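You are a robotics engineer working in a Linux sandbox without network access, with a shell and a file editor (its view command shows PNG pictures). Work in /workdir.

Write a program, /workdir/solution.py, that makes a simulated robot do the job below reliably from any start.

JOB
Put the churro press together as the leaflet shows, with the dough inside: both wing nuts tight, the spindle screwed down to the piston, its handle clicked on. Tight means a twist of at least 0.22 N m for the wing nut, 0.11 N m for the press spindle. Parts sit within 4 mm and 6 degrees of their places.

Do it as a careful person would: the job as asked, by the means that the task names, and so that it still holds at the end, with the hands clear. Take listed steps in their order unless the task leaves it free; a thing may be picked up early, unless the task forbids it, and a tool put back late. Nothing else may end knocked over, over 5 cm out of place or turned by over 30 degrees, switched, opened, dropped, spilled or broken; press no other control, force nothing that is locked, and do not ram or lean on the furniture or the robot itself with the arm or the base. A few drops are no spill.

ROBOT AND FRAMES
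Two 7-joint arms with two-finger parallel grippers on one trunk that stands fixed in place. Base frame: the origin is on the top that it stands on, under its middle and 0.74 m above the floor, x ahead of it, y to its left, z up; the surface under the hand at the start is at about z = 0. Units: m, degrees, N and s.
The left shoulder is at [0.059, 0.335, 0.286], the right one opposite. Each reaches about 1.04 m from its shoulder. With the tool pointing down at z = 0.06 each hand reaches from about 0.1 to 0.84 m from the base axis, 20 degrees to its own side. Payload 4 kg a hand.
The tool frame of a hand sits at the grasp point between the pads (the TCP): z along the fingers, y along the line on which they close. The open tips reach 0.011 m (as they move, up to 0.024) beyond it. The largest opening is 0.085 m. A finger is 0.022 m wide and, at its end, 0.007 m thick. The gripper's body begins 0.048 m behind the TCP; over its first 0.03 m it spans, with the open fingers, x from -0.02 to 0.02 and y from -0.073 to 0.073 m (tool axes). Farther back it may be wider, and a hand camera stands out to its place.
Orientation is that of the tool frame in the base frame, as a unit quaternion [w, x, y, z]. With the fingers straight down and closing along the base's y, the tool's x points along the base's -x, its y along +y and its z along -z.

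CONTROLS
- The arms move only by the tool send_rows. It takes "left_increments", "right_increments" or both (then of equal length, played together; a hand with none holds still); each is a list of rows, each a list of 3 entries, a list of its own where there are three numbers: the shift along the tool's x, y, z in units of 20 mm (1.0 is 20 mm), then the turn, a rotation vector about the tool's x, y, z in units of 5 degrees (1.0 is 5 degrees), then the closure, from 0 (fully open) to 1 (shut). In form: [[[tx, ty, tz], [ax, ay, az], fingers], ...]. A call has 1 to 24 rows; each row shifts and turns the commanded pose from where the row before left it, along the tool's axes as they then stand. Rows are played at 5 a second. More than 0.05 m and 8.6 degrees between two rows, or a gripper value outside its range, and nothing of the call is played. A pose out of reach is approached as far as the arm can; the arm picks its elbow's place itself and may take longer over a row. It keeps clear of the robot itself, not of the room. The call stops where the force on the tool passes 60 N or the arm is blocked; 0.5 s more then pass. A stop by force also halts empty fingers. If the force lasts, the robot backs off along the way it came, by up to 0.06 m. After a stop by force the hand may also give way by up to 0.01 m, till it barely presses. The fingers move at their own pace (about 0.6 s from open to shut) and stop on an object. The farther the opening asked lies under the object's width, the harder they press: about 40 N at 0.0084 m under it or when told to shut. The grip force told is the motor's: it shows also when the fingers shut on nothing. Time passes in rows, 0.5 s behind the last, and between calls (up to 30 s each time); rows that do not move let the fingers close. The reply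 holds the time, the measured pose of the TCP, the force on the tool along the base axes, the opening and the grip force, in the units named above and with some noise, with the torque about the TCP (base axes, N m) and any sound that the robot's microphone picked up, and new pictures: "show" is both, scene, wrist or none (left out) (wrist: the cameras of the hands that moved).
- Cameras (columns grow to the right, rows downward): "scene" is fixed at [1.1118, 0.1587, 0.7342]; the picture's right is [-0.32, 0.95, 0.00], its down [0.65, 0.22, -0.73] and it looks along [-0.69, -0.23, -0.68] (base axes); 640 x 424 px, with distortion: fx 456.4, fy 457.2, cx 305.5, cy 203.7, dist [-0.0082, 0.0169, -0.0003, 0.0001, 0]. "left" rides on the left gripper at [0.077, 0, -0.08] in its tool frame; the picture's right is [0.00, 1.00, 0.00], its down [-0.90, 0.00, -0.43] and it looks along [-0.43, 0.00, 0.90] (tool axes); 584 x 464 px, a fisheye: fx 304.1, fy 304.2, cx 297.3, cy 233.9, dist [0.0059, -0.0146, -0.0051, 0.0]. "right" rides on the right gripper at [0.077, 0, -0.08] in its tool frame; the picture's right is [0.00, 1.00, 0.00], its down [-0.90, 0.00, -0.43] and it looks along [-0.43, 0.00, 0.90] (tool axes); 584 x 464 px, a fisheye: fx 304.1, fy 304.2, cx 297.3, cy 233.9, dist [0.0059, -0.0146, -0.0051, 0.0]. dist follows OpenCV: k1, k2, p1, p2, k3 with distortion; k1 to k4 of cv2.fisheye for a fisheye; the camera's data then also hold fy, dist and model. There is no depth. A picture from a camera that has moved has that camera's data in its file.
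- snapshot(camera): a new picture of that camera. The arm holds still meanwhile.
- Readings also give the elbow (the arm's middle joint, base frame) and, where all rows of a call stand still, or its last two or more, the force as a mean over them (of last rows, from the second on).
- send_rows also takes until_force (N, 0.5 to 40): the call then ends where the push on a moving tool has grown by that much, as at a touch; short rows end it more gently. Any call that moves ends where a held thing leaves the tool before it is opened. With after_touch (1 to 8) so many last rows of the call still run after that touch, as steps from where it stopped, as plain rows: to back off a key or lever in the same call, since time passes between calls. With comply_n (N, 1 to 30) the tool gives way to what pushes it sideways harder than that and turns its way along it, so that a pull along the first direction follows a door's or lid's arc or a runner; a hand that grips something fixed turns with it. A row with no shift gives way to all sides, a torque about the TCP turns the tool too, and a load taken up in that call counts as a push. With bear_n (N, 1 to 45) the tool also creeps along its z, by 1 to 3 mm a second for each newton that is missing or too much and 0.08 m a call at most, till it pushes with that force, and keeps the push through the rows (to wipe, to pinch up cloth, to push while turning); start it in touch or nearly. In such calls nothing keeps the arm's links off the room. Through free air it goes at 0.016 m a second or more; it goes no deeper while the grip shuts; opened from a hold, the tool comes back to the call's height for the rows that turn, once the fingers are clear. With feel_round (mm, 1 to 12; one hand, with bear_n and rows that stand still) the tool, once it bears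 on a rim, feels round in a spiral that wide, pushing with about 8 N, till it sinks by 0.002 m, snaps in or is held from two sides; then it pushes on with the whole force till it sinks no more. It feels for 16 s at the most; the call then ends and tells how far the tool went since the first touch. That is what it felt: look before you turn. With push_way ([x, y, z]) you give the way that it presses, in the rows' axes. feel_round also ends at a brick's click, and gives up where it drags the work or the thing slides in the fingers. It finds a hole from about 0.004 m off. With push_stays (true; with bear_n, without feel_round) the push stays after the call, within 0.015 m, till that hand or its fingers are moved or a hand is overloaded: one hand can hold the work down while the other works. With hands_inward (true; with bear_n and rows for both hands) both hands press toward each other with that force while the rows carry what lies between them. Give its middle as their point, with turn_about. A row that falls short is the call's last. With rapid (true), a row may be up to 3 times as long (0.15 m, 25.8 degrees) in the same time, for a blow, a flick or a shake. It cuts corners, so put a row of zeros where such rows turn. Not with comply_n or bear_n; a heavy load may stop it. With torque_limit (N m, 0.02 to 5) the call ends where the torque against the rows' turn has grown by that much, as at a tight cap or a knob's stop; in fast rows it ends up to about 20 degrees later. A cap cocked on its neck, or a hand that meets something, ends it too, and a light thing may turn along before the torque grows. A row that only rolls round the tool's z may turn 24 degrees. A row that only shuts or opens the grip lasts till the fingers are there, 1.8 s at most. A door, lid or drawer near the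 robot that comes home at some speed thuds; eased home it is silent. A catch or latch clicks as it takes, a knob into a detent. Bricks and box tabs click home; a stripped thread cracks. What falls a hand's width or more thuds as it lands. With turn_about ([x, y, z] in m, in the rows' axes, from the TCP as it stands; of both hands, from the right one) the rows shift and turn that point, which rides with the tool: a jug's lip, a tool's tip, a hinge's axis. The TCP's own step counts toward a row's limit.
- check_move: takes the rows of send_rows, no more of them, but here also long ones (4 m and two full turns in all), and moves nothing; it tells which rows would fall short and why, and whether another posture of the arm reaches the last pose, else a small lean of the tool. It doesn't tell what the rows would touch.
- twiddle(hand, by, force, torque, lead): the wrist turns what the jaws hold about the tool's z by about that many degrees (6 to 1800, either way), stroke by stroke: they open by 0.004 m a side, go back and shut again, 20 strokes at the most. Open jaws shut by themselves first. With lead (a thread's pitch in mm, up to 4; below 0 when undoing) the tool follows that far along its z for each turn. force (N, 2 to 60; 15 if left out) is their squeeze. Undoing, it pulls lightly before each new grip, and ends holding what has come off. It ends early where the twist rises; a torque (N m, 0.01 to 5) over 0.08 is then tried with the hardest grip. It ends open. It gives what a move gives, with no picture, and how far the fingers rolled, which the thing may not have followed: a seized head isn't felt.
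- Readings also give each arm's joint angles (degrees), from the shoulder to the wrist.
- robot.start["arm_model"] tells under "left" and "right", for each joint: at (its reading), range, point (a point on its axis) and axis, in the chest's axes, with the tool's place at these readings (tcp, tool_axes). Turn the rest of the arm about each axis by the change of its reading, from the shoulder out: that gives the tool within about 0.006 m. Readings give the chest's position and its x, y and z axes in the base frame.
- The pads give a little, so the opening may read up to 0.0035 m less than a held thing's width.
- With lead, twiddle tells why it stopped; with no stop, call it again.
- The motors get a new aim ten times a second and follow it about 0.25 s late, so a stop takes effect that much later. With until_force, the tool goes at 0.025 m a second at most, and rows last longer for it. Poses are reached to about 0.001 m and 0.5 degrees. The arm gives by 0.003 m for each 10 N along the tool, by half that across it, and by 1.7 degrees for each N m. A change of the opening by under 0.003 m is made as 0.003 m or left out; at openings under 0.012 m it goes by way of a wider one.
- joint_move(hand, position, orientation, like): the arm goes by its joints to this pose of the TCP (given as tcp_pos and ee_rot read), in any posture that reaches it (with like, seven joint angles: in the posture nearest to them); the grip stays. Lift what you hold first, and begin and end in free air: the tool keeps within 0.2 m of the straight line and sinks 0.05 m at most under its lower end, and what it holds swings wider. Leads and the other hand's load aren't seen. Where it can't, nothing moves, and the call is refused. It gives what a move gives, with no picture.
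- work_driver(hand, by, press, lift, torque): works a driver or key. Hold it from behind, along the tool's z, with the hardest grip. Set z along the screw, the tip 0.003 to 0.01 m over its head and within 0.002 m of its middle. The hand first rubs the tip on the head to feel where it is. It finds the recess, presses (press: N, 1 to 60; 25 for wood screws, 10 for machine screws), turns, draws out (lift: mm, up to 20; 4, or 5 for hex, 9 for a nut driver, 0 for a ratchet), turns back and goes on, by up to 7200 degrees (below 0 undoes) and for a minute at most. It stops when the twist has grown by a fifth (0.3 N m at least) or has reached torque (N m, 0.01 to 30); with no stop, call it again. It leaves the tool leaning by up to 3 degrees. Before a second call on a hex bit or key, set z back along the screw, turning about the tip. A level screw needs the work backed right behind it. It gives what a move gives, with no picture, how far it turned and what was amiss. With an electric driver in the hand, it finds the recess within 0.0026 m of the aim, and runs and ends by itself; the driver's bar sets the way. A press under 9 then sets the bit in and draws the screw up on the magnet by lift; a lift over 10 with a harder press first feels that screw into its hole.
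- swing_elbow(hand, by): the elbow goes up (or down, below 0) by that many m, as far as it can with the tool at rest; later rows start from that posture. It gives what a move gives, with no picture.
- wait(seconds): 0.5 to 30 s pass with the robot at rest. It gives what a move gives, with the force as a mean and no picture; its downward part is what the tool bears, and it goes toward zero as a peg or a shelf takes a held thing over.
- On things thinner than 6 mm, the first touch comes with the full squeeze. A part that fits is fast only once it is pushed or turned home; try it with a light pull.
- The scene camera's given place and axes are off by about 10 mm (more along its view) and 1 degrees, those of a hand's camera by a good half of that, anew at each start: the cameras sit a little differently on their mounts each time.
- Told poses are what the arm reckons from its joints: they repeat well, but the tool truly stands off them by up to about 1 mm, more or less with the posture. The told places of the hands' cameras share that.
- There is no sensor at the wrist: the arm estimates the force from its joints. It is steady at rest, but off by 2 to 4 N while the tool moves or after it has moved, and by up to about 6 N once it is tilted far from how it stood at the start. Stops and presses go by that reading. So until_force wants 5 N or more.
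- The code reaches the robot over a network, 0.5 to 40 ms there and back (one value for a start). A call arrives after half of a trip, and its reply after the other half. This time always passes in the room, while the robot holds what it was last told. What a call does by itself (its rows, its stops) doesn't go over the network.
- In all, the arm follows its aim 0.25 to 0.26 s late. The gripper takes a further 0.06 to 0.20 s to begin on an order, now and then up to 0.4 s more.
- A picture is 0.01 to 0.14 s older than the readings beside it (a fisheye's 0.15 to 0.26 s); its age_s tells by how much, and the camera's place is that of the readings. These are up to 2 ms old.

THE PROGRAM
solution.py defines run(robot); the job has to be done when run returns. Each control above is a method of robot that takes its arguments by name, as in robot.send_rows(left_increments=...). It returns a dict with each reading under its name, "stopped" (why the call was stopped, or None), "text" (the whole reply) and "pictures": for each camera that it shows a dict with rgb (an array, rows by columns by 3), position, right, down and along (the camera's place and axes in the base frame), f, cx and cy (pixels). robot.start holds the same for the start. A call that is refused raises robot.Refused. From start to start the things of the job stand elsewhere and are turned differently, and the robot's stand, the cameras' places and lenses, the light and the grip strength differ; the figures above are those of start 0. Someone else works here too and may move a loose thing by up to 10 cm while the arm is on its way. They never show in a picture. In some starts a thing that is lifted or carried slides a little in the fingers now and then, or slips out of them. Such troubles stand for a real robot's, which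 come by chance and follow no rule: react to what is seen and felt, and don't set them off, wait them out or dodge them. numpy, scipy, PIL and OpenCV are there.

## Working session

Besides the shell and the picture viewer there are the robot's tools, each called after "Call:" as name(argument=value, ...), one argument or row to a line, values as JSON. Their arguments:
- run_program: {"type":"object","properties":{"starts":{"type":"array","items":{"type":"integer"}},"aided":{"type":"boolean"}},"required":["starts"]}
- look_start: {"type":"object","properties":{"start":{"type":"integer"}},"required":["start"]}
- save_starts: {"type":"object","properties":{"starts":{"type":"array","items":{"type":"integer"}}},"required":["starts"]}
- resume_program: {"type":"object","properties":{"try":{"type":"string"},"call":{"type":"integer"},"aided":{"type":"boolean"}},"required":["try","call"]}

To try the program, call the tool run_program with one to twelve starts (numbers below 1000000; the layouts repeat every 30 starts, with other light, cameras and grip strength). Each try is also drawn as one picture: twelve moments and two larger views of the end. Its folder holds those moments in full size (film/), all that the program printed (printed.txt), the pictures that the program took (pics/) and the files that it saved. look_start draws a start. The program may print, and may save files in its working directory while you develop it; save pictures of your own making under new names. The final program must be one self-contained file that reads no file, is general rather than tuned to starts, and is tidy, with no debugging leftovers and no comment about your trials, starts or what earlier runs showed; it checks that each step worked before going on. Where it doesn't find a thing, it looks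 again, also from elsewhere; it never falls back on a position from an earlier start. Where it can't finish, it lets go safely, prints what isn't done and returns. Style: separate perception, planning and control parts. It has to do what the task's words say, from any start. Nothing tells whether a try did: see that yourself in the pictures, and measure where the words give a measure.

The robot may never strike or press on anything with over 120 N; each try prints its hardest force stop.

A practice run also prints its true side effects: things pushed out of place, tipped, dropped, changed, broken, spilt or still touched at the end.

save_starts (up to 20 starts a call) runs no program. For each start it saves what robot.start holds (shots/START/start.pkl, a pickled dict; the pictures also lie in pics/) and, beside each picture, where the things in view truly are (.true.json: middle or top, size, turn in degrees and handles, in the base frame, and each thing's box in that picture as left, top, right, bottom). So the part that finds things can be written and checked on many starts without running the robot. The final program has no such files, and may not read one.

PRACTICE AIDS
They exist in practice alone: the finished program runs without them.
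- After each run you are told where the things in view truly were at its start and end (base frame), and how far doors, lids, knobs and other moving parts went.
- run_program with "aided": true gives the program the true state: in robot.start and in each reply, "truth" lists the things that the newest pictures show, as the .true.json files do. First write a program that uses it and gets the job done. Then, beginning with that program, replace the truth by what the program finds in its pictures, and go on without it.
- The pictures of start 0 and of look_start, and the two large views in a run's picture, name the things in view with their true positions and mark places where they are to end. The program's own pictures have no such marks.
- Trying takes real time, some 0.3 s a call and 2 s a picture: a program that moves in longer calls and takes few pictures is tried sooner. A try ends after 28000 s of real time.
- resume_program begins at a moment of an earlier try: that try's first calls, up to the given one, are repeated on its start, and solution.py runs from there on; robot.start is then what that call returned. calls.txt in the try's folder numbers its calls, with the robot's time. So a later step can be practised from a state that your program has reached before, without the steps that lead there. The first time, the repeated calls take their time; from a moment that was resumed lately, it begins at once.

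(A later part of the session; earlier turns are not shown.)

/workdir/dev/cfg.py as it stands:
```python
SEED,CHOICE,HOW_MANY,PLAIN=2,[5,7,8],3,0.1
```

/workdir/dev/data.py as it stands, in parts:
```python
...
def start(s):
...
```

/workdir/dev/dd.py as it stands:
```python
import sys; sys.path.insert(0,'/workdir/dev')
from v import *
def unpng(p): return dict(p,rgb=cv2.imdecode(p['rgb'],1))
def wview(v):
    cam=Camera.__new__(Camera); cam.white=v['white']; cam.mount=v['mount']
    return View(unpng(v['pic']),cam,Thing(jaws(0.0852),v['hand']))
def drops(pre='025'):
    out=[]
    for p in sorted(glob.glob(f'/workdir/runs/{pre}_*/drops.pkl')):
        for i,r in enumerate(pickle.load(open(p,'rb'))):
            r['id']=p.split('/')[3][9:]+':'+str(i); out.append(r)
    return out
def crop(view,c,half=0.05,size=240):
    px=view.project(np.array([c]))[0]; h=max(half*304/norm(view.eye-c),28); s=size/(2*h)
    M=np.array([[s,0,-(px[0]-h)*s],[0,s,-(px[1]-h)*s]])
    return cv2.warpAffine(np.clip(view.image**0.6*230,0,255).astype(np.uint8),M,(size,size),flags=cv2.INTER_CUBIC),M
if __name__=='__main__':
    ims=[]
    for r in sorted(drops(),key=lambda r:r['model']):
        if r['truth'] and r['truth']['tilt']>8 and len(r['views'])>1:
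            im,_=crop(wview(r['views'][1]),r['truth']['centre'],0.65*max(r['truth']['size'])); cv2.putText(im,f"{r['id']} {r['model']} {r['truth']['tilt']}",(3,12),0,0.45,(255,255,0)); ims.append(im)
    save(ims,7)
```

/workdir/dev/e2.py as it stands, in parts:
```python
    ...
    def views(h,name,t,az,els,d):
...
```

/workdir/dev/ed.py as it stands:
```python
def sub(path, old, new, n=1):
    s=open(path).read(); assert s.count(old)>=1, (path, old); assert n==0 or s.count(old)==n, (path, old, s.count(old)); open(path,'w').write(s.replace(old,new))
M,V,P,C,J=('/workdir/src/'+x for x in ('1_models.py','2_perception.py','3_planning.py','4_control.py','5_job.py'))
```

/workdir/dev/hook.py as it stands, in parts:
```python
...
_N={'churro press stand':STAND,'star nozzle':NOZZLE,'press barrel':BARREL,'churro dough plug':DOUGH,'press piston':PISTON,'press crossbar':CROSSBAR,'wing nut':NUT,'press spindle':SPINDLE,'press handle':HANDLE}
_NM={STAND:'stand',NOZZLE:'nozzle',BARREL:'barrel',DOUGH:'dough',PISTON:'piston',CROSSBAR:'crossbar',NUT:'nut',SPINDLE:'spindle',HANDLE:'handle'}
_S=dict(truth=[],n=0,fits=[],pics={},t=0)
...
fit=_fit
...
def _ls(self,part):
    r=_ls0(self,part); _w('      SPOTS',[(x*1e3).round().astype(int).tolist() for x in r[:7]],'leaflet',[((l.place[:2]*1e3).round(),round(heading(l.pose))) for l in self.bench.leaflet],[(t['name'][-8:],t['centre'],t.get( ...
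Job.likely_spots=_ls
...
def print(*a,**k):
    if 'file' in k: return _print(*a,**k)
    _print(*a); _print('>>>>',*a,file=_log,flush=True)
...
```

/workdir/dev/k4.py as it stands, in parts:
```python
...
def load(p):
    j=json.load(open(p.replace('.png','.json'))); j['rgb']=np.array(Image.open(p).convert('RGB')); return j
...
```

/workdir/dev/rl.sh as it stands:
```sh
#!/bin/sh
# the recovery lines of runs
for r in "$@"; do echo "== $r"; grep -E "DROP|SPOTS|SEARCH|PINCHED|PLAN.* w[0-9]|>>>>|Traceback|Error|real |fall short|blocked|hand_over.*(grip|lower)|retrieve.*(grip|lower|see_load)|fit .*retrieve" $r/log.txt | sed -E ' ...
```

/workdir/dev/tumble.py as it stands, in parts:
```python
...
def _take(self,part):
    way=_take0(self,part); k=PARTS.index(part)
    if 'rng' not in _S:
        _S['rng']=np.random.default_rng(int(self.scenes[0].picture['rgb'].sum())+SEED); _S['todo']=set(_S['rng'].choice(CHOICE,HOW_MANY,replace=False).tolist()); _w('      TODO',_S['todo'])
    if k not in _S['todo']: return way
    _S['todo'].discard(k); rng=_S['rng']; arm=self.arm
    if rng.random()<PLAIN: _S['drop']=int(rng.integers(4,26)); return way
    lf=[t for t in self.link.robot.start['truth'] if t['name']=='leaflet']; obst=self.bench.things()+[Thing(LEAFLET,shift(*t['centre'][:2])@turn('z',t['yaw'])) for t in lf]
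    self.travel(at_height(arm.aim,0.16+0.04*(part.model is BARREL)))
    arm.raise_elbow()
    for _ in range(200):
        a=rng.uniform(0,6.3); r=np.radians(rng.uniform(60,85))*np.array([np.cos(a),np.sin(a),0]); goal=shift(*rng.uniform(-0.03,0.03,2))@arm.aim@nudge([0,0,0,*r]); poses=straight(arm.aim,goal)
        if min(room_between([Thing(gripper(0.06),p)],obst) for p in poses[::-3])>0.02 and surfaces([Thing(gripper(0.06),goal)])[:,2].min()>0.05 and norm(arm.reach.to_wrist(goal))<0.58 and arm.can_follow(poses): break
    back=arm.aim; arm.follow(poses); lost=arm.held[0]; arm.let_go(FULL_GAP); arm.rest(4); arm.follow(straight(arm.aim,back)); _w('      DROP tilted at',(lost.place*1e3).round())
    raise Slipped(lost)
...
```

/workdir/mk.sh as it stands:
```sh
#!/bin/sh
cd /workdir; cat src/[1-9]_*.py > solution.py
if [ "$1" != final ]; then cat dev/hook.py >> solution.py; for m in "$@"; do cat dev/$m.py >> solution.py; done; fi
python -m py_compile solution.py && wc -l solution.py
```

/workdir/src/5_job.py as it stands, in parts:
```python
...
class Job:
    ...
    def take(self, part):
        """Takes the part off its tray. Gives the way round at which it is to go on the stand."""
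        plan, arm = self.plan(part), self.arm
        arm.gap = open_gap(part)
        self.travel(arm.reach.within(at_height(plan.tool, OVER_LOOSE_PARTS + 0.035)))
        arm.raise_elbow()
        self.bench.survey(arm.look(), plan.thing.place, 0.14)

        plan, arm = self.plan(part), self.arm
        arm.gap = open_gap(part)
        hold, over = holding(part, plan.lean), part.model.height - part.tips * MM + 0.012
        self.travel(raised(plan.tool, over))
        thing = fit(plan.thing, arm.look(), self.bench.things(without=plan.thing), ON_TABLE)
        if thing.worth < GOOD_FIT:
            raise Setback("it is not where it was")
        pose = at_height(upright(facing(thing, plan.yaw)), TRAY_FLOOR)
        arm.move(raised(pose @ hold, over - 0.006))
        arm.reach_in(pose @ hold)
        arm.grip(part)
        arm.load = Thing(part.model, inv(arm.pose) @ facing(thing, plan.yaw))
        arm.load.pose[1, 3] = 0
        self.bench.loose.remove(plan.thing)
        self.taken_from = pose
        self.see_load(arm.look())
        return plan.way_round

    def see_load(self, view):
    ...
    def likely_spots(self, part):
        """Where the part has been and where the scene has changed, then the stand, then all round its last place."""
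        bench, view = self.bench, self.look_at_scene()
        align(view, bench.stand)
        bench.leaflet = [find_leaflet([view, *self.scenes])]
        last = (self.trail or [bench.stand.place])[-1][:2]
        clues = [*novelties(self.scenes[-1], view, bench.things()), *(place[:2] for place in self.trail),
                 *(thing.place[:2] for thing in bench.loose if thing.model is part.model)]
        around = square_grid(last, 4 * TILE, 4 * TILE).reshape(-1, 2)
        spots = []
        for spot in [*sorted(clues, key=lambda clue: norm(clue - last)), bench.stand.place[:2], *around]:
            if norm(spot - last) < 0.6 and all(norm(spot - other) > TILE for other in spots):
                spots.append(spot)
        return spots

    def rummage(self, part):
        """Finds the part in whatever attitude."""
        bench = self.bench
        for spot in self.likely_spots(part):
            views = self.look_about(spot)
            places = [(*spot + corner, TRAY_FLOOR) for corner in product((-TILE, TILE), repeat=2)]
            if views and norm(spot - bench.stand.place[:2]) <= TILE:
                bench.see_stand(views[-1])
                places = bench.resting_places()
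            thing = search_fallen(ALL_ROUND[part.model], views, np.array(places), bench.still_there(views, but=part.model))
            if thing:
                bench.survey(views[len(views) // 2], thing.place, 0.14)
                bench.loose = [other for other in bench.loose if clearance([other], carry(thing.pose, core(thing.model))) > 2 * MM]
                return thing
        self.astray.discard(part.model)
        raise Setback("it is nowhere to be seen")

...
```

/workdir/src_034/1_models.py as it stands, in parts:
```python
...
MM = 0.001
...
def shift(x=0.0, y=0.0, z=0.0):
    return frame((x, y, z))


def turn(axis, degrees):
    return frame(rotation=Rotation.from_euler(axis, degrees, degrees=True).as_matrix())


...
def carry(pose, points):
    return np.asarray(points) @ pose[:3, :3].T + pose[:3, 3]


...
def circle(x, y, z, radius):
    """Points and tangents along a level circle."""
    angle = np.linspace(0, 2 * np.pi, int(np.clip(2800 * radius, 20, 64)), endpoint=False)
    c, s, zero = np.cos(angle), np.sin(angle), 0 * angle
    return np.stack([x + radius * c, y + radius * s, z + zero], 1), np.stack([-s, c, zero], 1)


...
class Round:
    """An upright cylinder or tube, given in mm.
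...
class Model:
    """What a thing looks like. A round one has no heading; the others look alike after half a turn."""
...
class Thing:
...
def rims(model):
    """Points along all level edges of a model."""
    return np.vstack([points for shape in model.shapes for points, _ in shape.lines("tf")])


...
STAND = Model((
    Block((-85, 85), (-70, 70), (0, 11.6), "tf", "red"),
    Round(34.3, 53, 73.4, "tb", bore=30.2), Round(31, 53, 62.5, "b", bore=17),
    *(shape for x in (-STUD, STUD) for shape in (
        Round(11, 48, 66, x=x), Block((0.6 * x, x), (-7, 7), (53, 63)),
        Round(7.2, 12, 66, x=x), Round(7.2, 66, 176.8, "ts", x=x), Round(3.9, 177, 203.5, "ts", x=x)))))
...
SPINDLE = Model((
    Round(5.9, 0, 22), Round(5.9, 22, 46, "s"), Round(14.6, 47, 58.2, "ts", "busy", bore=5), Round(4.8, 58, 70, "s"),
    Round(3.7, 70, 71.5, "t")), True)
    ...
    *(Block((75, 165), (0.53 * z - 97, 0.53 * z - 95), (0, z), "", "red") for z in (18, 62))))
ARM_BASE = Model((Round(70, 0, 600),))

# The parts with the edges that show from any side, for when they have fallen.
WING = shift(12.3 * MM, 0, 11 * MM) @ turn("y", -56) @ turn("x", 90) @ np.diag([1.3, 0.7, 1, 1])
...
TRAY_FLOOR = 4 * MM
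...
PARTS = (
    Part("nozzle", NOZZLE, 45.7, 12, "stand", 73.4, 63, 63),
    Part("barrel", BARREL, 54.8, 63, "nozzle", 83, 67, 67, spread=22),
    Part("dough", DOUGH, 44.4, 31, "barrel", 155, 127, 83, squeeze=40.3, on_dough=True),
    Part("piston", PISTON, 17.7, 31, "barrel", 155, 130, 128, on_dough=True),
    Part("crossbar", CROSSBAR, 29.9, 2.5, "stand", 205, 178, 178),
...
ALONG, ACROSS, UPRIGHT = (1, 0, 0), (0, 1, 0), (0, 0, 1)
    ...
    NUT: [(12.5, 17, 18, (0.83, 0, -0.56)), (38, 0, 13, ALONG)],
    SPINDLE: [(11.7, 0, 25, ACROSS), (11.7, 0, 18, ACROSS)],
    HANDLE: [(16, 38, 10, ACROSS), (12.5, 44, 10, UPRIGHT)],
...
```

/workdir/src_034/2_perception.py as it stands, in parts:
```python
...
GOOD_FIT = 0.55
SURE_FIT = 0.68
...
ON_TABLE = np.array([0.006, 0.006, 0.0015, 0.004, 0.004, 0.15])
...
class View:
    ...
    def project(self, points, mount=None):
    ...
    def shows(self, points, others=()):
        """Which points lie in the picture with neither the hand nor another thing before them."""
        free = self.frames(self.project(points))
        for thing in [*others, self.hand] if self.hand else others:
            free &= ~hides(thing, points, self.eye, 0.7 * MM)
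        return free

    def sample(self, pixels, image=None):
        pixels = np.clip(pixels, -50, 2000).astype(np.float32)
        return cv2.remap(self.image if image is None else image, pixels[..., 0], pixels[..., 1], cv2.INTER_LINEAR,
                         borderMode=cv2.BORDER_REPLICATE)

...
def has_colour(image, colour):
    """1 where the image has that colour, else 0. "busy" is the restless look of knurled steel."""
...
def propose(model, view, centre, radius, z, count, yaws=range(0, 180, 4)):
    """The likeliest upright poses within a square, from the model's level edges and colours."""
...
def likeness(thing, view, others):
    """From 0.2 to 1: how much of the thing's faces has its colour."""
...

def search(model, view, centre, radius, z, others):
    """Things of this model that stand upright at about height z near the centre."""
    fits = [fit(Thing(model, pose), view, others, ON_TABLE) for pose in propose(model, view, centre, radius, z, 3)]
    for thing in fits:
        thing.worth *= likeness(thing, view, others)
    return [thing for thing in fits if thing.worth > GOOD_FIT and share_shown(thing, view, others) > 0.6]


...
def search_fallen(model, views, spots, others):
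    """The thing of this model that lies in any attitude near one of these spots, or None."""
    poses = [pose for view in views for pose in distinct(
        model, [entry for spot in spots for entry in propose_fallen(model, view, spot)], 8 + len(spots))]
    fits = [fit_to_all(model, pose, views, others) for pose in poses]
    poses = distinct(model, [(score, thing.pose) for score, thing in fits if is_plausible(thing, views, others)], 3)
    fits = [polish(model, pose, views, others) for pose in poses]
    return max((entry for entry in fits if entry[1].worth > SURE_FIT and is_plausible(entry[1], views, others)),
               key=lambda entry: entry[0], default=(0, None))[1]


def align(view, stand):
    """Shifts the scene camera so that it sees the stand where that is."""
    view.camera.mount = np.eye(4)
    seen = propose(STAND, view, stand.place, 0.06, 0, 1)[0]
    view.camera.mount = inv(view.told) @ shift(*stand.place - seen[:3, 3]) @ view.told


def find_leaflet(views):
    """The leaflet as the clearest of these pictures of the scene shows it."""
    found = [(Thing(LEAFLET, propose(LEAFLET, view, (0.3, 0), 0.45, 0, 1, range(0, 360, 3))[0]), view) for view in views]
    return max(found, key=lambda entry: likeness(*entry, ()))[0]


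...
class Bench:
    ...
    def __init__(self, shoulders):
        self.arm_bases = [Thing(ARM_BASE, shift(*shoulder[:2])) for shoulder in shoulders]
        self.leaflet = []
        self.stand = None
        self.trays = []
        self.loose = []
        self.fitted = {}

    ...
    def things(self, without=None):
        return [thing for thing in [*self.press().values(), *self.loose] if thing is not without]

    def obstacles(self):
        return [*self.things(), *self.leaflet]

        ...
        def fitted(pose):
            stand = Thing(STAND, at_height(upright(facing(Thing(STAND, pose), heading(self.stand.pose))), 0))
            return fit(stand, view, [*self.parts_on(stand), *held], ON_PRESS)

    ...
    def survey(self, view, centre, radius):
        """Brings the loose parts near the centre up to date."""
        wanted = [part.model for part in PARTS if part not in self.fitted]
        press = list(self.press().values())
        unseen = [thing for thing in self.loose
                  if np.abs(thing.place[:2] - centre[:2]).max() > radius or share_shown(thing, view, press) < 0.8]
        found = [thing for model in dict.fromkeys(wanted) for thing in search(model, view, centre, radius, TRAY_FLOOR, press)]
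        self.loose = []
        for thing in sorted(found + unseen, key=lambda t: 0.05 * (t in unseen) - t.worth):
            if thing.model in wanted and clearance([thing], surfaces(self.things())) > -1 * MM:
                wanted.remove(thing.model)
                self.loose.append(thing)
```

View /workdir/pics/t.png

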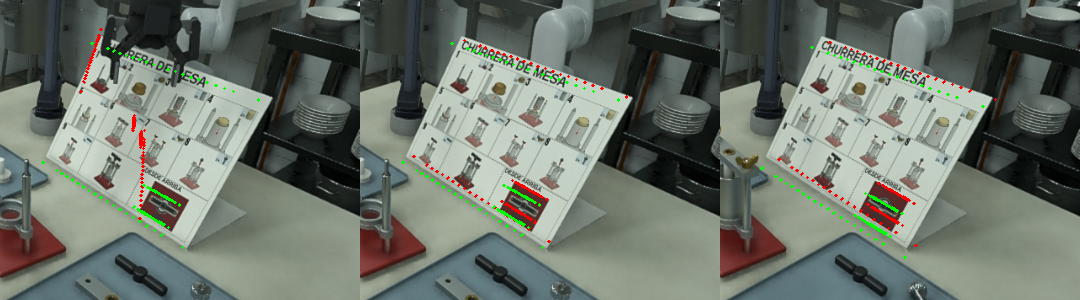

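```bash
cd /workdir; cp -r src src_035; cd dev; python - <<'EOF'
from ed import *
sub(M, '''ARM_BASE = Model((Round(70, 0, 600),))
''', '''ARM_BASE = Model((Round(70, 0, 600),))
SPINDLE_HOLDER = Model((Round(10.5, 0, 22),))
''')
sub(V, '''def search(model, view, centre, radius, z, others):
    """Things of this model that stand upright at about height z near the centre."""
    fits = [fit(Thing(model, pose), view, others, ON_TABLE) for pose in propose(model, view, centre, radius, z, 3)]
    for thing in fits:
        thing.worth *= likeness(thing, view, others)
''', '''def on_tray(thing, view, others):
    """From 0.2 to 1: how much the ground round the thing looks like a tray."""
    ring = carry(thing.pose, circle(0, 0, 0, norm(rims(thing.model)[:, :2], axis=1).max() + 0.012)[0])
    ring = ring[view.shows(ring, [thing, *others])]
    return min(1, 0.2 + 1.5 * has_colour(view.sample(view.project(ring)[None]), "tray").mean()) if len(ring) else 0.2


def search(model, view, centre, radius, others):
    """Things of this model that stand upright on a tray near the centre."""
    fits = [fit(Thing(model, pose), view, others, ON_TABLE) for pose in propose(model, view, centre, radius, TRAY_FLOOR, 3)]
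    for thing in fits:
        thing.worth *= likeness(thing, view, others) * on_tray(thing, view, others)
''')
sub(V, 'search(model, view, centre, radius, TRAY_FLOOR, press)', 'search(model, view, centre, radius, press)')
sub(V, 'if entry[1].worth > SURE_FIT and is_plausible', 'if entry[1].worth > GOOD_FIT and is_plausible')
sub(V, '''        self.leaflet = []
''', '''        self.fixtures = {}
''')
sub(V, '''[*self.things(), *self.leaflet]''', '''[*self.things(), *self.fixtures.values()]''')
sub(J, '''        align(view, bench.stand)
        bench.leaflet = [find_leaflet([view, *self.scenes])]
''', '''        align(self.scenes[-1], bench.stand)
        bench.fixtures["leaflet"] = find_leaflet([view, *self.scenes])
''')
sub(J, '''        self.taken_from = pose
''', '''        self.taken_from = pose
        if part.model is SPINDLE:
            self.bench.fixtures.setdefault("holder", Thing(SPINDLE_HOLDER, pose))
''')
sub(J, '''        """Finds the part in whatever attitude."""
        bench = self.bench
        for spot in self.likely_spots(part):
''', '''        """Finds the part in whatever attitude. A doubtful find is taken only if further looking gives no better one."""
        bench, finds = self.bench, []
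        for count, spot in enumerate(self.likely_spots(part)):
''')
sub(J, '''            if thing:
                bench.survey(views[len(views) // 2], thing.place, 0.14)
''', '''            finds += [(thing, views[len(views) // 2])] if thing else []
            thing, view = max(finds, key=lambda find: find[0].worth, default=(None, None))
            if thing and thing.worth > SURE_FIT - 0.02 * min(count, 5):
                bench.survey(view, thing.place, 0.14)
''')
EOF
sed -i "s/for l in self.bench.leaflet\]/for l in self.bench.fixtures.values()]/" hook.py; sed -i "s/_NM={STAND:'stand',/_NM={SPINDLE_HOLDER:'holder',STAND:'stand',/" hook.py; cd ..; ./mk.sh; grep -n "leaflet" dev/m3.py; cat dev/m3.py | head -30
```

```text
2212 solution.py
14:            lf=[t for t in T if t['name']=='leaflet'][0]; b.leaflet=[Thing(LEAFLET,shift(*lf['centre'][:2])@turn('z',lf['yaw']))]
"""rescue plans for the search results kept in runs"""
from dd import *; import data
NAMES={'star nozzle':'nozzle','press barrel':'barrel','churro dough plug':'dough','press piston':'piston','press crossbar':'crossbar','wing nut':'nut','press spindle':'spindle','press handle':'handle'}
def cases(runs,only=None):
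    for run in runs:
        d,T=data.start(int(run.split('start')[1])%30)
        for r in pickle.load(open(f'/workdir/runs/{run}/kept.pkl','rb')):
            if r['kind']!='search' or r['pose'] is None or (only and r['model'] not in only): continue
            R={h:Reach(np.array(d['arm_model'][h]['point'][1])+d['chest position']) for h in SIDES}
            b=Bench([x.shoulder for x in R.values()]); b.stand=Thing(STAND,r['others'][0][1])
            for p,(n,pose) in zip(PARTS,r['others'][1:]): b.fitted[p]=inv(b.stand.pose)@pose
            part=PARTS[len(b.fitted)]; c=carry(r['pose'],middle_of(ALL_ROUND[part.model]))
            b.loose=[Thing(MODELS[NAMES[t['name']]],shift(*t['centre'][:2],0.004)@turn('z',t['yaw'])) for t in r['truth'] if t['name'] in NAMES and t['centre'][2]<0.06 and norm(t['centre']-c)>0.012]
            lf=[t for t in T if t['name']=='leaflet'][0]; b.leaflet=[Thing(LEAFLET,shift(*lf['centre'][:2])@turn('z',lf['yaw']))]
            yield run,r,part,b,R
if __name__=='__main__':
  for run,r,part,b,R in cases(['031_start20','031_start26','031_start28'],sys.argv[1:]):
    t0=time.time(); c=[x for pose in ways_up(part,r['pose']) for x in rescues(part,pose,b,R)]; s=f"{run} {r['n']} {r['model']:8s} tilt {slant(r['pose']):3.0f} droop {np.degrees(np.arcsin(r['pose'][2,0])):.0f} n{len(c)}"
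    if c:
        x=min(c,key=lambda x:x.cost); s+=f" {x.side} cost {x.cost:.1f} w{x.grip.width} tilt {180-slant(x.tool):.0f} askew {apart(x.tool,r['pose']@x.grip.hold)[1]:.0f} tipz {carry(x.tool,(0,0,tip_reach(x.grip.width*MM)))[2]*1e3:.0f}"
        if x.taking is not None: s+=f" OVER {slant(inv(x.grip.hold)@x.taking):.0f} lean {180-slant(x.taking):.0f}"
        if x.setting is not None: s+=f" SET tool {180-slant(x.setting):.0f} part {slant(x.setting@inv(x.grip.hold)):.0f} a{x.grip.hold[:3,2].round(1)}"
    print(s,f"{time.time()-t0:.0f}s",flush=True)
```

Call:
run_program(
  starts=[77],
)

```text
start 77: the program ran to its end; ended at 643 s after 408 calls; force stops 0; side effects: none; picture: runs/036_start77/film.png
truly, at the start (base frame, m): churro press stand middle [0.481, -0.031, 0.103], turned 39.0 degrees; star nozzle middle [0.375, -0.191, 0.014], turned 45.0 degrees; press barrel middle [0.187, -0.166, 0.048], turned 45.0 degrees; churro dough plug middle [0.293, -0.272, 0.027], turned 45.0 degrees; press piston middle [0.269, -0.085, 0.028], turned 45.0 degrees; press crossbar middle [0.629, 0.155, 0.011], turned 45.0 degrees; wing nut middle [0.665, 0.071, 0.014], turned 45.0 degrees; wing nut middle [0.735, 0.141, 0.014], turned 45.0 degrees; press spindle middle [0.633, 0.286, 0.04], turned 45.0 degrees; press handle middle [0.559, 0.205, 0.014], turned 45.0 degrees; leaflet middle [0.249, 0.221, 0.133], turned 44.0 degrees; churro press tray middle [0.279, -0.18, 0.006], turned 45.0 degrees; churro press tray middle [0.64, 0.18, 0.013], turned 45.0 degrees
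truly, at the end (base frame, m): churro press stand middle [0.481, -0.031, 0.103], turned 39.0 degrees; press barrel middle [0.482, -0.031, 0.111], turned 66.0 degrees; press piston middle [0.483, -0.032, 0.152], turned 54.0 degrees; press crossbar middle [0.481, -0.031, 0.185], turned 40.0 degrees; wing nut middle [0.524, 0.004, 0.202], turned -67.0 degrees; wing nut middle [0.439, -0.066, 0.202], turned -22.0 degrees; press spindle middle [0.481, -0.031, 0.212], turned 54.0 degrees; press handle middle [0.481, -0.031, 0.246], turned 39.0 degrees; leaflet middle [0.249, 0.221, 0.133], turned 44.0 degrees
nozzle: done
barrel: done
dough: done
piston: done
crossbar: done
first wing nut: done
second wing nut: done
spindle: done
handle: done
```

```bash
cd /workdir; grep -n -B6 -A5 "spindle: it slipped" runs/035_start77/log.txt | cut -c1-170; sed -n '325,345p' runs/035_start77/calls.txt | cut -c1-150; python - <<'EOF'
import pickle
d=pickle.load(open('/workdir/shots/17/start.pkl','rb')); print([d['arm_model'][h]['point'][1] for h in ('left','right')])
EOF
```

```text
466-300 t460 L reach_in.lower.play 10 until_force=8 p[633.3, 285.5, 72.8] y120 J7 67 J3 18 e0.56 F[0.2, 1.5, 0.5] T0.12 g53.1/0.0  
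467-301 t462 L grip.set_fingers.play 1  p[633.4, 285.5, 73.1] y120 J7 67 J3 18 e0.56 F[0.6, 1.1, 0.4] T0.16 g29.3/40.8  
468-302 snapshot left take.look
469-      fit take.see_load spindle q0.73 at[633.3, 286.4, 3.4] h120.0 tilt0.1 moved[0.5, -0.5, 0.2] 
470-      fit take.see_load spindle q0.79 at[633.1, 286.4, 4.0] h120.0 tilt0.6 moved[0.5, -0.3, 0.8] 
471-303 t463 L travel.follow.play 18  p[633.4, 285.7, 218.8] y120 J7 64 J3 18 e0.60 F[-1.4, 1.0, 0.5] T-0.11 g0.0/32.9 stopped in row 4 (left hand): the held thing left t
472:>>>> spindle: it slipped out of the fingers
473-304 t464 L let_go.set_fingers.play 1  p[633.5, 285.7, 218.9] y120 J7 64 J3 18 e0.60 F[-1.5, 1.0, 0.3] T-0.12 g53.6/0.0  
474-305 t465 L free_hand.rise.play 4  p[633.9, 285.7, 269.5] y120 J7 63 J3 18 e0.61 F[-2.5, -0.2, -1.2] T-0.07 g53.6/0.1  
475-306 t466 L free_hand.rise.go_by_joints joint_move  p[633.9, 285.7, 269.0] y120 J7 63 J3 18 e0.61 F[-1.6, 0.5, -1.2] T-0.05 g53.6/0.0  
476-307 t471 L travel.follow.play 20  p[269.9, 509.6, 419.9] y-140 J7 -6 J3 35 e0.70 F[-1.5, -0.6, 0.3] T-0.15 g85.3/0.2  
477-308 t475 R travel.follow.play 21  p[479.9, -30.8, 269.2] y176 J7 -54 J3 -35 e0.64 F[0.0, -0.1, 0.4] T-0.06 g85.3/0.1  
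325 511.4 s check_move
326 515.5 s send_rows
327 515.5 s snapshot
328 515.5 s check_move
329 519.6 s send_rows
330 519.6 s snapshot
331 532.9 s check_move
332 538.3 s send_rows
333 540.4 s send_rows
334 540.4 s snapshot
335 540.4 s check_move
336 544.5 s send_rows
337 544.5 s snapshot
338 544.5 s check_move
339 548.6 s send_rows
340 548.6 s snapshot
341 562.4 s check_move
342 567.8 s send_rows
343 571.5 s send_rows
344 571.5 s snapshot
345 571.5 s check_move
[[0.0611, 0.3353, 0.0], [0.0599, -0.3354, 0.0]]
```

```bash
cd /workdir; sed -n '303,308p' runs/035_start77/calls.txt; cat > dev/resume.py <<'EOF'


# ---- practice only: goes on after a slip of part number RESUME ----
class _R:
    def __init__(s,r):
        s.r=r; s.Refused=r.Refused; s.start=dict(r.wait(seconds=0.5)); s.start['pictures']={c:r.snapshot(camera=c)['pictures'][c] for c in('scene','left','right')}
        s.start['arm_model']={'left':{'point':[0,[0.0611,0.3353,0]]},'right':{'point':[0,[0.0599,-0.3354,0]]}}
    def __getattr__(s,k): return getattr(s.r,k)
_ready0=Job.get_ready
def _ready(self):
    _ready0(self); self.bench.stand=Thing(STAND,shift(*R_STAND[:2])@turn('z',R_STAND[2]))
    for p in PARTS[:RESUME]: self.bench.fitted[p]=shift(p.x*MM,0,p.seat*MM)@turn('z',0)
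    self.astray.add(PARTS[RESUME].model); self.bench.fixtures['holder']=Thing(SPINDLE_HOLDER,shift(*R_AT,0.004))
Job.get_ready=_ready
_fp1=Job.fit_part
def _fp(self,part):
    if PARTS.index(part)<RESUME: return
    if PARTS.index(part)==RESUME and not self.trail: self.trail=[np.array([*R_AT,0.004])]
    _fp1(self,part)
Job.fit_part=_fp
_run1=run
def run(robot): _run1(_R(robot))
RESUME,R_AT,R_STAND=7,(0.633,0.286),(0.481,-0.031,39)
EOF
./mk.sh resume
```

```text
303 462.8 s send_rows
304 464.1 s send_rows
305 465.4 s send_rows
306 466.2 s joint_move
307 470.7 s send_rows
308 475.4 s send_rows
2235 solution.py
```

Call:
resume_program(
  try="035_start77",
  call=307,
  aided=true,
)

```text
start 77: the program ran to its end; ended at 861 s after 198 calls; force stops 0; side effects: none; picture: runs/037_start77/film.png
truly, at the start (base frame, m): churro press stand middle [0.481, -0.031, 0.103], turned 39.0 degrees; star nozzle middle [0.375, -0.191, 0.014], turned 45.0 degrees; press barrel middle [0.187, -0.166, 0.048], turned 45.0 degrees; churro dough plug middle [0.293, -0.272, 0.027], turned 45.0 degrees; press piston middle [0.269, -0.085, 0.028], turned 45.0 degrees; press crossbar middle [0.629, 0.155, 0.011], turned 45.0 degrees; wing nut middle [0.665, 0.071, 0.014], turned 45.0 degrees; wing nut middle [0.735, 0.141, 0.014], turned 45.0 degrees; press spindle middle [0.633, 0.286, 0.04], turned 45.0 degrees; press handle middle [0.559, 0.205, 0.014], turned 45.0 degrees; leaflet middle [0.249, 0.221, 0.133], turned 44.0 degrees; churro press tray middle [0.279, -0.18, 0.006], turned 45.0 degrees; churro press tray middle [0.64, 0.18, 0.013], turned 45.0 degrees
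truly, at the end (base frame, m): churro press stand middle [0.481, -0.031, 0.103], turned 39.0 degrees; press barrel middle [0.482, -0.031, 0.111], turned 68.0 degrees; press piston middle [0.482, -0.032, 0.152], turned 54.0 degrees; press crossbar middle [0.481, -0.031, 0.185], turned 39.0 degrees; wing nut middle [0.524, 0.004, 0.202], turned -70.0 degrees; wing nut middle [0.438, -0.065, 0.202], turned -31.0 degrees; press spindle middle [0.481, -0.031, 0.212], turned 135.0 degrees; press handle middle [0.481, -0.031, 0.246], turned 39.0 degrees; leaflet middle [0.249, 0.221, 0.133], turned 44.0 degrees
nozzle: done
barrel: done
dough: done
piston: done
crossbar: done
first wing nut: done
second wing nut: done
spindle: neither hand gets at it
spindle: done
handle: done
```

```bash
cd /workdir; W=200 dev/rl.sh runs/037_start77 | grep -v ": done" | head -30
```

```text
== runs/037_start77
SPOTS [[633, 286], [482, -32], [493, 146], [493, 286], [493, 426], [633, 146], [633, 426]] leaflet [(array([633., 286.]), 0), (array([215., 255.]), 42)] [(' spindle', [0.609, 0.295, 0.026], 110), ('le
SEARCH 3 views 4 tiles at [633. 286.   4.] -> spindle q0.69 at [609. 294.  25.] tilt 108 TRUE tilt 110 err [ 0.1 -1.4 -0.5] 11s
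>>>> spindle: neither hand gets at it
SPOTS [[643, 295], [482, -32], [503, 155], [503, 295], [503, 435], [643, 155], [643, 435]] leaflet [(array([633., 286.]), 0), (array([215., 255.]), 42)] [(' spindle', [0.609, 0.295, 0.026], 110), ('le
SEARCH 3 views 4 tiles at [643. 295.   4.] -> spindle q0.74 at [609. 294.  26.] tilt 108 TRUE tilt 110 err [ 0.2 -1.5  0.5] 13s
PLAN left cost 20.7 of 40 best 20.7 tilt 9 yaw 180 at [625. 297.  53.] w11.7 over 105 set False
fit retrieve.pick_up spindle q0.71 at[641.9, 294.7, 37.6] h-85.4 tilt108.2 moved[0.2, 0.4, 1.4] 
PINCHED spindle q0.80 at [450.  -2. 451.] tilt 67 TRUE tilt 67 err [-0.1 -2.4  1. ] moved 2.9 3
PINCHED spindle q0.78 at [450.  -1. 450.] tilt 69 TRUE tilt 67 err [-0.4 -0.9  0.1] moved 2.1 2
fit retrieve.see_load spindle q0.81 at[272.5, -511.3, 351.0] h-69.6 tilt0.3 moved[1.6, 1.9, -0.0] err[1.6, 0.5] z2.0 yaw0.0 ttilt2
fit retrieve.see_load spindle q0.86 at[272.2, -509.8, 351.5] h-69.6 tilt2.0 moved[0.1, 2.1, 0.5] err[1.6, 1.1] z2.5 yaw0.0 ttilt2
real 1386
```

```bash
cd /workdir; grep -H -A1 "left t" runs/02[0-8]_*/log.txt runs/03[456]_*/log.txt | grep -v "^--" | grep "stopped in row" | sed -E 's/J7 .* F/F/; s/runs.//; s/.log.txt:/ /; s/F\[.*stopped/stopped/' | cut -c1-130; cd dev; python - <<'EOF'
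from ed import *
sub(M, "SPINDLE: [(11.7, 0, 25, ACROSS), (11.7, 0, 18, ACROSS)],", "SPINDLE: [(11.7, 0, z, ACROSS) for z in (25, 18, 9)],")
EOF
```

```text
021_start3 63 t110 R grip.set_fingers.play 1  p[600.3, -285.0, 56.9] y-120 stopped in row 1 (right hand): the held thing left the 
021_start3 678 t945 L screw.roll_by.play 5 torque_limit=0.35 p[554.5, 29.6, 257.9] y133 stopped in row 3 (left hand): the held thi
021_start3 697 t969 L screw.roll_by.play 6 torque_limit=0.35 p[549.5, 29.0, 257.6] y145 stopped in row 3 (left hand): the held thi
022_start12 136 t207 L put_in.press.play 3 bear_n=10 feel_round=4 p[529.5, -6.2, 225.7] y130 stopped in row 3 (left hand): it sank
022_start12 211 t350 L put_in.press.play 3 bear_n=10 feel_round=4 p[442.1, -76.0, 226.9] y-169 stopped in row 3 (left hand): it sa
022_start16 253 t412 L put_in.press.play 3 bear_n=10 feel_round=4 p[446.8, -67.7, 227.5] y-172 stopped in row 3 (left hand): it sa
022_start2 29 t63 L move.follow.play 7  p[475.0, -29.2, 159.7] y180 stopped in row 4 (left hand): the held thing left the tool; th
022_start20 239 t406 L put_in.press.play 3 bear_n=10 feel_round=4 p[591.8, -22.6, 227.9] y127 stopped in row 3 (left hand): it san
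022_start22 242 t378 L put_in.press.play 3 bear_n=10 feel_round=4 p[385.3, -74.0, 225.4] y136 stopped in row 3 (left hand): it san
022_start25 107 t162 L travel.follow.play 15  p[632.7, 152.8, 133.4] y-137 stopped in row 3 (left hand): the held thing left the t
022_start25 138 t224 L put_in.press.play 3 bear_n=10 feel_round=4 p[490.3, -33.3, 206.3] y-146 stopped in row 3 (left hand): it sa
022_start25 166 t279 L put_in.press.play 3 bear_n=10 feel_round=4 p[536.4, 3.7, 224.3] y123 stopped in row 3 (left hand): it sank 
022_start25 409 t738 L put_in.press.play 3 bear_n=10 feel_round=4 p[491.5, -28.2, 263.0] y-138 stopped in row 3 (left hand): it sa
022_start25 416 t747 L put_in.press.play 3 bear_n=10 feel_round=4 p[491.3, -29.1, 263.2] y-136 stopped in row 3 (left hand): it sa
022_start5 135 t204 L put_in.press.play 3 bear_n=10 feel_round=4 p[498.7, 38.6, 226.6] y135 stopped in row 3 (left hand): it sank 
023_start18 25 t58 R travel.follow.play 20  p[526.7, 19.6, 262.6] y-133 stopped in row 13 (right hand): the held thing left the to
025_start1 72 t133 L rest._play.play 2  p[292.4, -271.1, 57.1] y75 stopped in row 2 (left hand): the held thing left the tool; the
025_start8 81 t151 R set_fingers._play.play 1  p[696.0, -130.9, 56.1] y135 stopped in row 1 (right hand): the held thing left the 
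025_start8 82 t152 R set_fingers._play.play 1  p[696.1, -131.0, 56.3] y135 stopped in row 1 (right hand): the held thing left the 
026_start20 76 t104 R take._grip.play 2  p[598.5, -384.8, 56.9] y180 stopped in row 2 (right hand): the held thing left the tool; 
026_start20 82 t110 R _grip.rest.play 2  p[598.6, -384.9, 57.1] y180 stopped in row 1 (right hand): the held thing left the tool; 
026_start20 118 t142 R take._grip.play 2  p[598.2, -384.9, 57.1] y180 stopped in row 2 (right hand): the held thing left the tool;
026_start3 90 t119 R take._grip.play 2  p[601.1, -285.3, 56.6] y-165 stopped in row 2 (right hand): the held thing left the tool; 
026_start3 124 t149 R _grip.rest.play 2  p[600.5, -284.9, 56.4] y-165 stopped in row 2 (right hand): the held thing left the tool;
026_start8 90 t120 R take._grip.play 2  p[697.4, -130.6, 57.4] y-165 stopped in row 2 (right hand): the held thing left the tool; 
028_start31 442 t684 L put_in.press.play 3 bear_n=10 feel_round=4 p[510.0, -45.0, 262.6] y130 stopped in row 3 (left hand): it san
028_start33 26 t57 R travel.follow.play 15  p[598.2, -172.2, 150.0] y-165 stopped in row 4 (right hand): the held thing left the t
028_start33 101 t173 R grip.set_fingers.play 1  p[537.8, -309.5, 56.7] y-120 stopped in row 1 (right hand): the held thing left th
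028_start33 103 t174 R grip.rest.play 2  p[537.9, -309.4, 56.4] y-120 stopped in row 2 (right hand): the held thing left the tool;
028_start37 25 t59 L travel.follow.play 14  p[490.1, -84.4, 262.7] y114 stopped in row 11 (left hand): the held thing left the too
028_start39 254 t407 L put_in.press.play 3 bear_n=10 feel_round=4 p[491.4, -20.3, 229.1] y106 stopped in row 3 (left hand): it san
028_start41 65 t112 L grip.set_fingers.play 1  p[293.2, -274.3, 55.9] y135 stopped in row 1 (left hand): the held thing left the t
028_start45 26 t58 R travel.follow.play 14  p[599.5, -171.1, 170.2] y-165 stopped in row 4 (right hand): the held thing left the t
028_start45 145 t239 L put_in.press.play 3 bear_n=10 feel_round=4 p[554.5, 17.6, 205.0] y90 stopped in row 3 (left hand): it sank 
028_start45 166 t272 L put_in.press.play 3 bear_n=10 feel_round=4 p[556.9, 73.3, 225.0] y133 stopped in row 3 (left hand): it sank
028_start45 392 t680 L travel.follow.play 16  p[462.8, 228.0, 174.4] y91 stopped in row 4 (left hand): the held thing left the too
028_start54 223 t358 L put_in.press.play 3 bear_n=10 feel_round=4 p[433.6, -62.2, 227.8] y-165 stopped in row 3 (left hand): it sa
028_start56 65 t110 L grip.set_fingers.play 1  p[257.2, -309.9, 57.1] y75 stopped in row 1 (left hand): the held thing left the to
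028_start56 209 t335 L travel.follow.play 20  p[699.6, 104.0, 175.9] y-135 stopped in row 4 (left hand): the held thing left the t
028_start59 65 t111 R grip.set_fingers.play 1  p[600.3, -284.8, 56.8] y-120 stopped in row 1 (right hand): the held thing left the
034_start60 253 t402 L put_in.press.play 3 bear_n=10 feel_round=4 p[513.4, -13.6, 228.6] y161 stopped in row 3 (left hand): it san
034_start61 266 t412 L put_in.press.play 3 bear_n=10 feel_round=4 p[476.0, -2.2, 227.2] y126 stopped in row 3 (left hand): it sank
034_start62 69 t109 L grip.set_fingers.play 1  p[292.2, -274.3, 57.5] y165 stopped in row 1 (left hand): the held thing left the t
034_start63 69 t108 R grip.set_fingers.play 1  p[600.8, -285.1, 56.6] y-120 stopped in row 1 (right hand): the held thing left the
034_start64 275 t406 L put_in.press.play 3 bear_n=10 feel_round=4 p[468.5, -15.4, 229.1] y116 stopped in row 3 (left hand): it san
034_start65 72 t113 L travel.follow.play 17  p[299.9, -263.4, 280.8] y165 stopped in row 7 (left hand): the held thing left the to
034_start65 189 t345 L travel.follow.play 15  p[630.3, 169.3, 227.6] y-142 stopped in row 6 (left hand): the held thing left the t
034_start65 226 t441 L put_in.press.play 3 bear_n=10 feel_round=4 p[460.6, 1.0, 204.9] y-135 stopped in row 3 (left hand): it sank
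034_start67 28 t56 L travel.follow.play 14  p[375.4, -188.8, 140.8] y120 stopped in row 3 (left hand): the held thing left the too
034_start67 67 t149 L travel.follow.play 13  p[374.3, -187.7, 194.6] y180 stopped in row 4 (left hand): the held thing left the to
034_start67 139 t266 L grip.rest.play 2  p[295.0, -271.9, 56.6] y135 stopped in row 2 (left hand): the held thing left the tool; t
034_start70 81 t118 L grip.rest.play 2  p[369.2, -220.7, 56.7] y135 stopped in row 2 (left hand): the held thing left the tool; th
035_start74 28 t57 L travel.follow.play 17  p[373.3, -191.9, 178.9] y120 stopped in row 4 (left hand): the held thing left the too
035_start74 172 t278 L travel.follow.play 16  p[687.8, 128.8, 173.7] y-133 stopped in row 4 (left hand): the held thing left the t
035_start75 29 t61 R move.follow.play 7  p[556.4, 19.4, 120.6] y-136 stopped in row 7 (right hand): the held thing left the tool; 
035_start77 75 t116 L move.follow.play 4  p[482.8, -29.6, 219.3] y174 stopped in row 3 (left hand): the held thing left the tool; 
035_start77 303 t463 L travel.follow.play 18  p[633.4, 285.7, 218.8] y120 stopped in row 4 (left hand): the held thing left the to
035_start78 70 t110 R grip.set_fingers.play 1  p[696.3, -130.6, 56.9] y-105 stopped in row 1 (right hand): the held thing left the
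035_start78 71 t112 R grip.set_fingers.play 1  p[696.3, -130.6, 57.2] y-105 stopped in row 1 (right hand): the held thing left the
035_start80 159 t231 L put_in.press.play 3 bear_n=10 feel_round=4 p[606.9, -131.6, 228.1] y127 stopped in row 3 (left hand): it sa
035_start82 48 t84 L travel.follow.play 17  p[154.9, -199.7, 309.5] y105 stopped in row 7 (left hand): the held thing left the too
035_start82 349 t598 L put_in.press.play 3 bear_n=10 feel_round=4 p[424.2, -35.1, 255.0] y134 stopped in row 3 (left hand): it san
```

```bash
cd /workdir; sed -i "s/_S\['drop'\]=int(rng.integers(4,26))/_S['drop']=int(rng.integers(1,6) if rng.random()<0.65 else rng.integers(6,26))/" dev/tumble.py; echo "SEED,CHOICE,HOW_MANY,PLAIN=5,[0,1,2,3,4,5,6,7,8],5,1.0" > dev/cfg.py; sed -i '1i\
' dev/cfg.py; ./mk.sh fast inject tumble cfg; tail -3 solution.py
```

```text
2260 solution.py
Job.take=_take

SEED,CHOICE,HOW_MANY,PLAIN=5,[0,1,2,3,4,5,6,7,8],5,1.0
```

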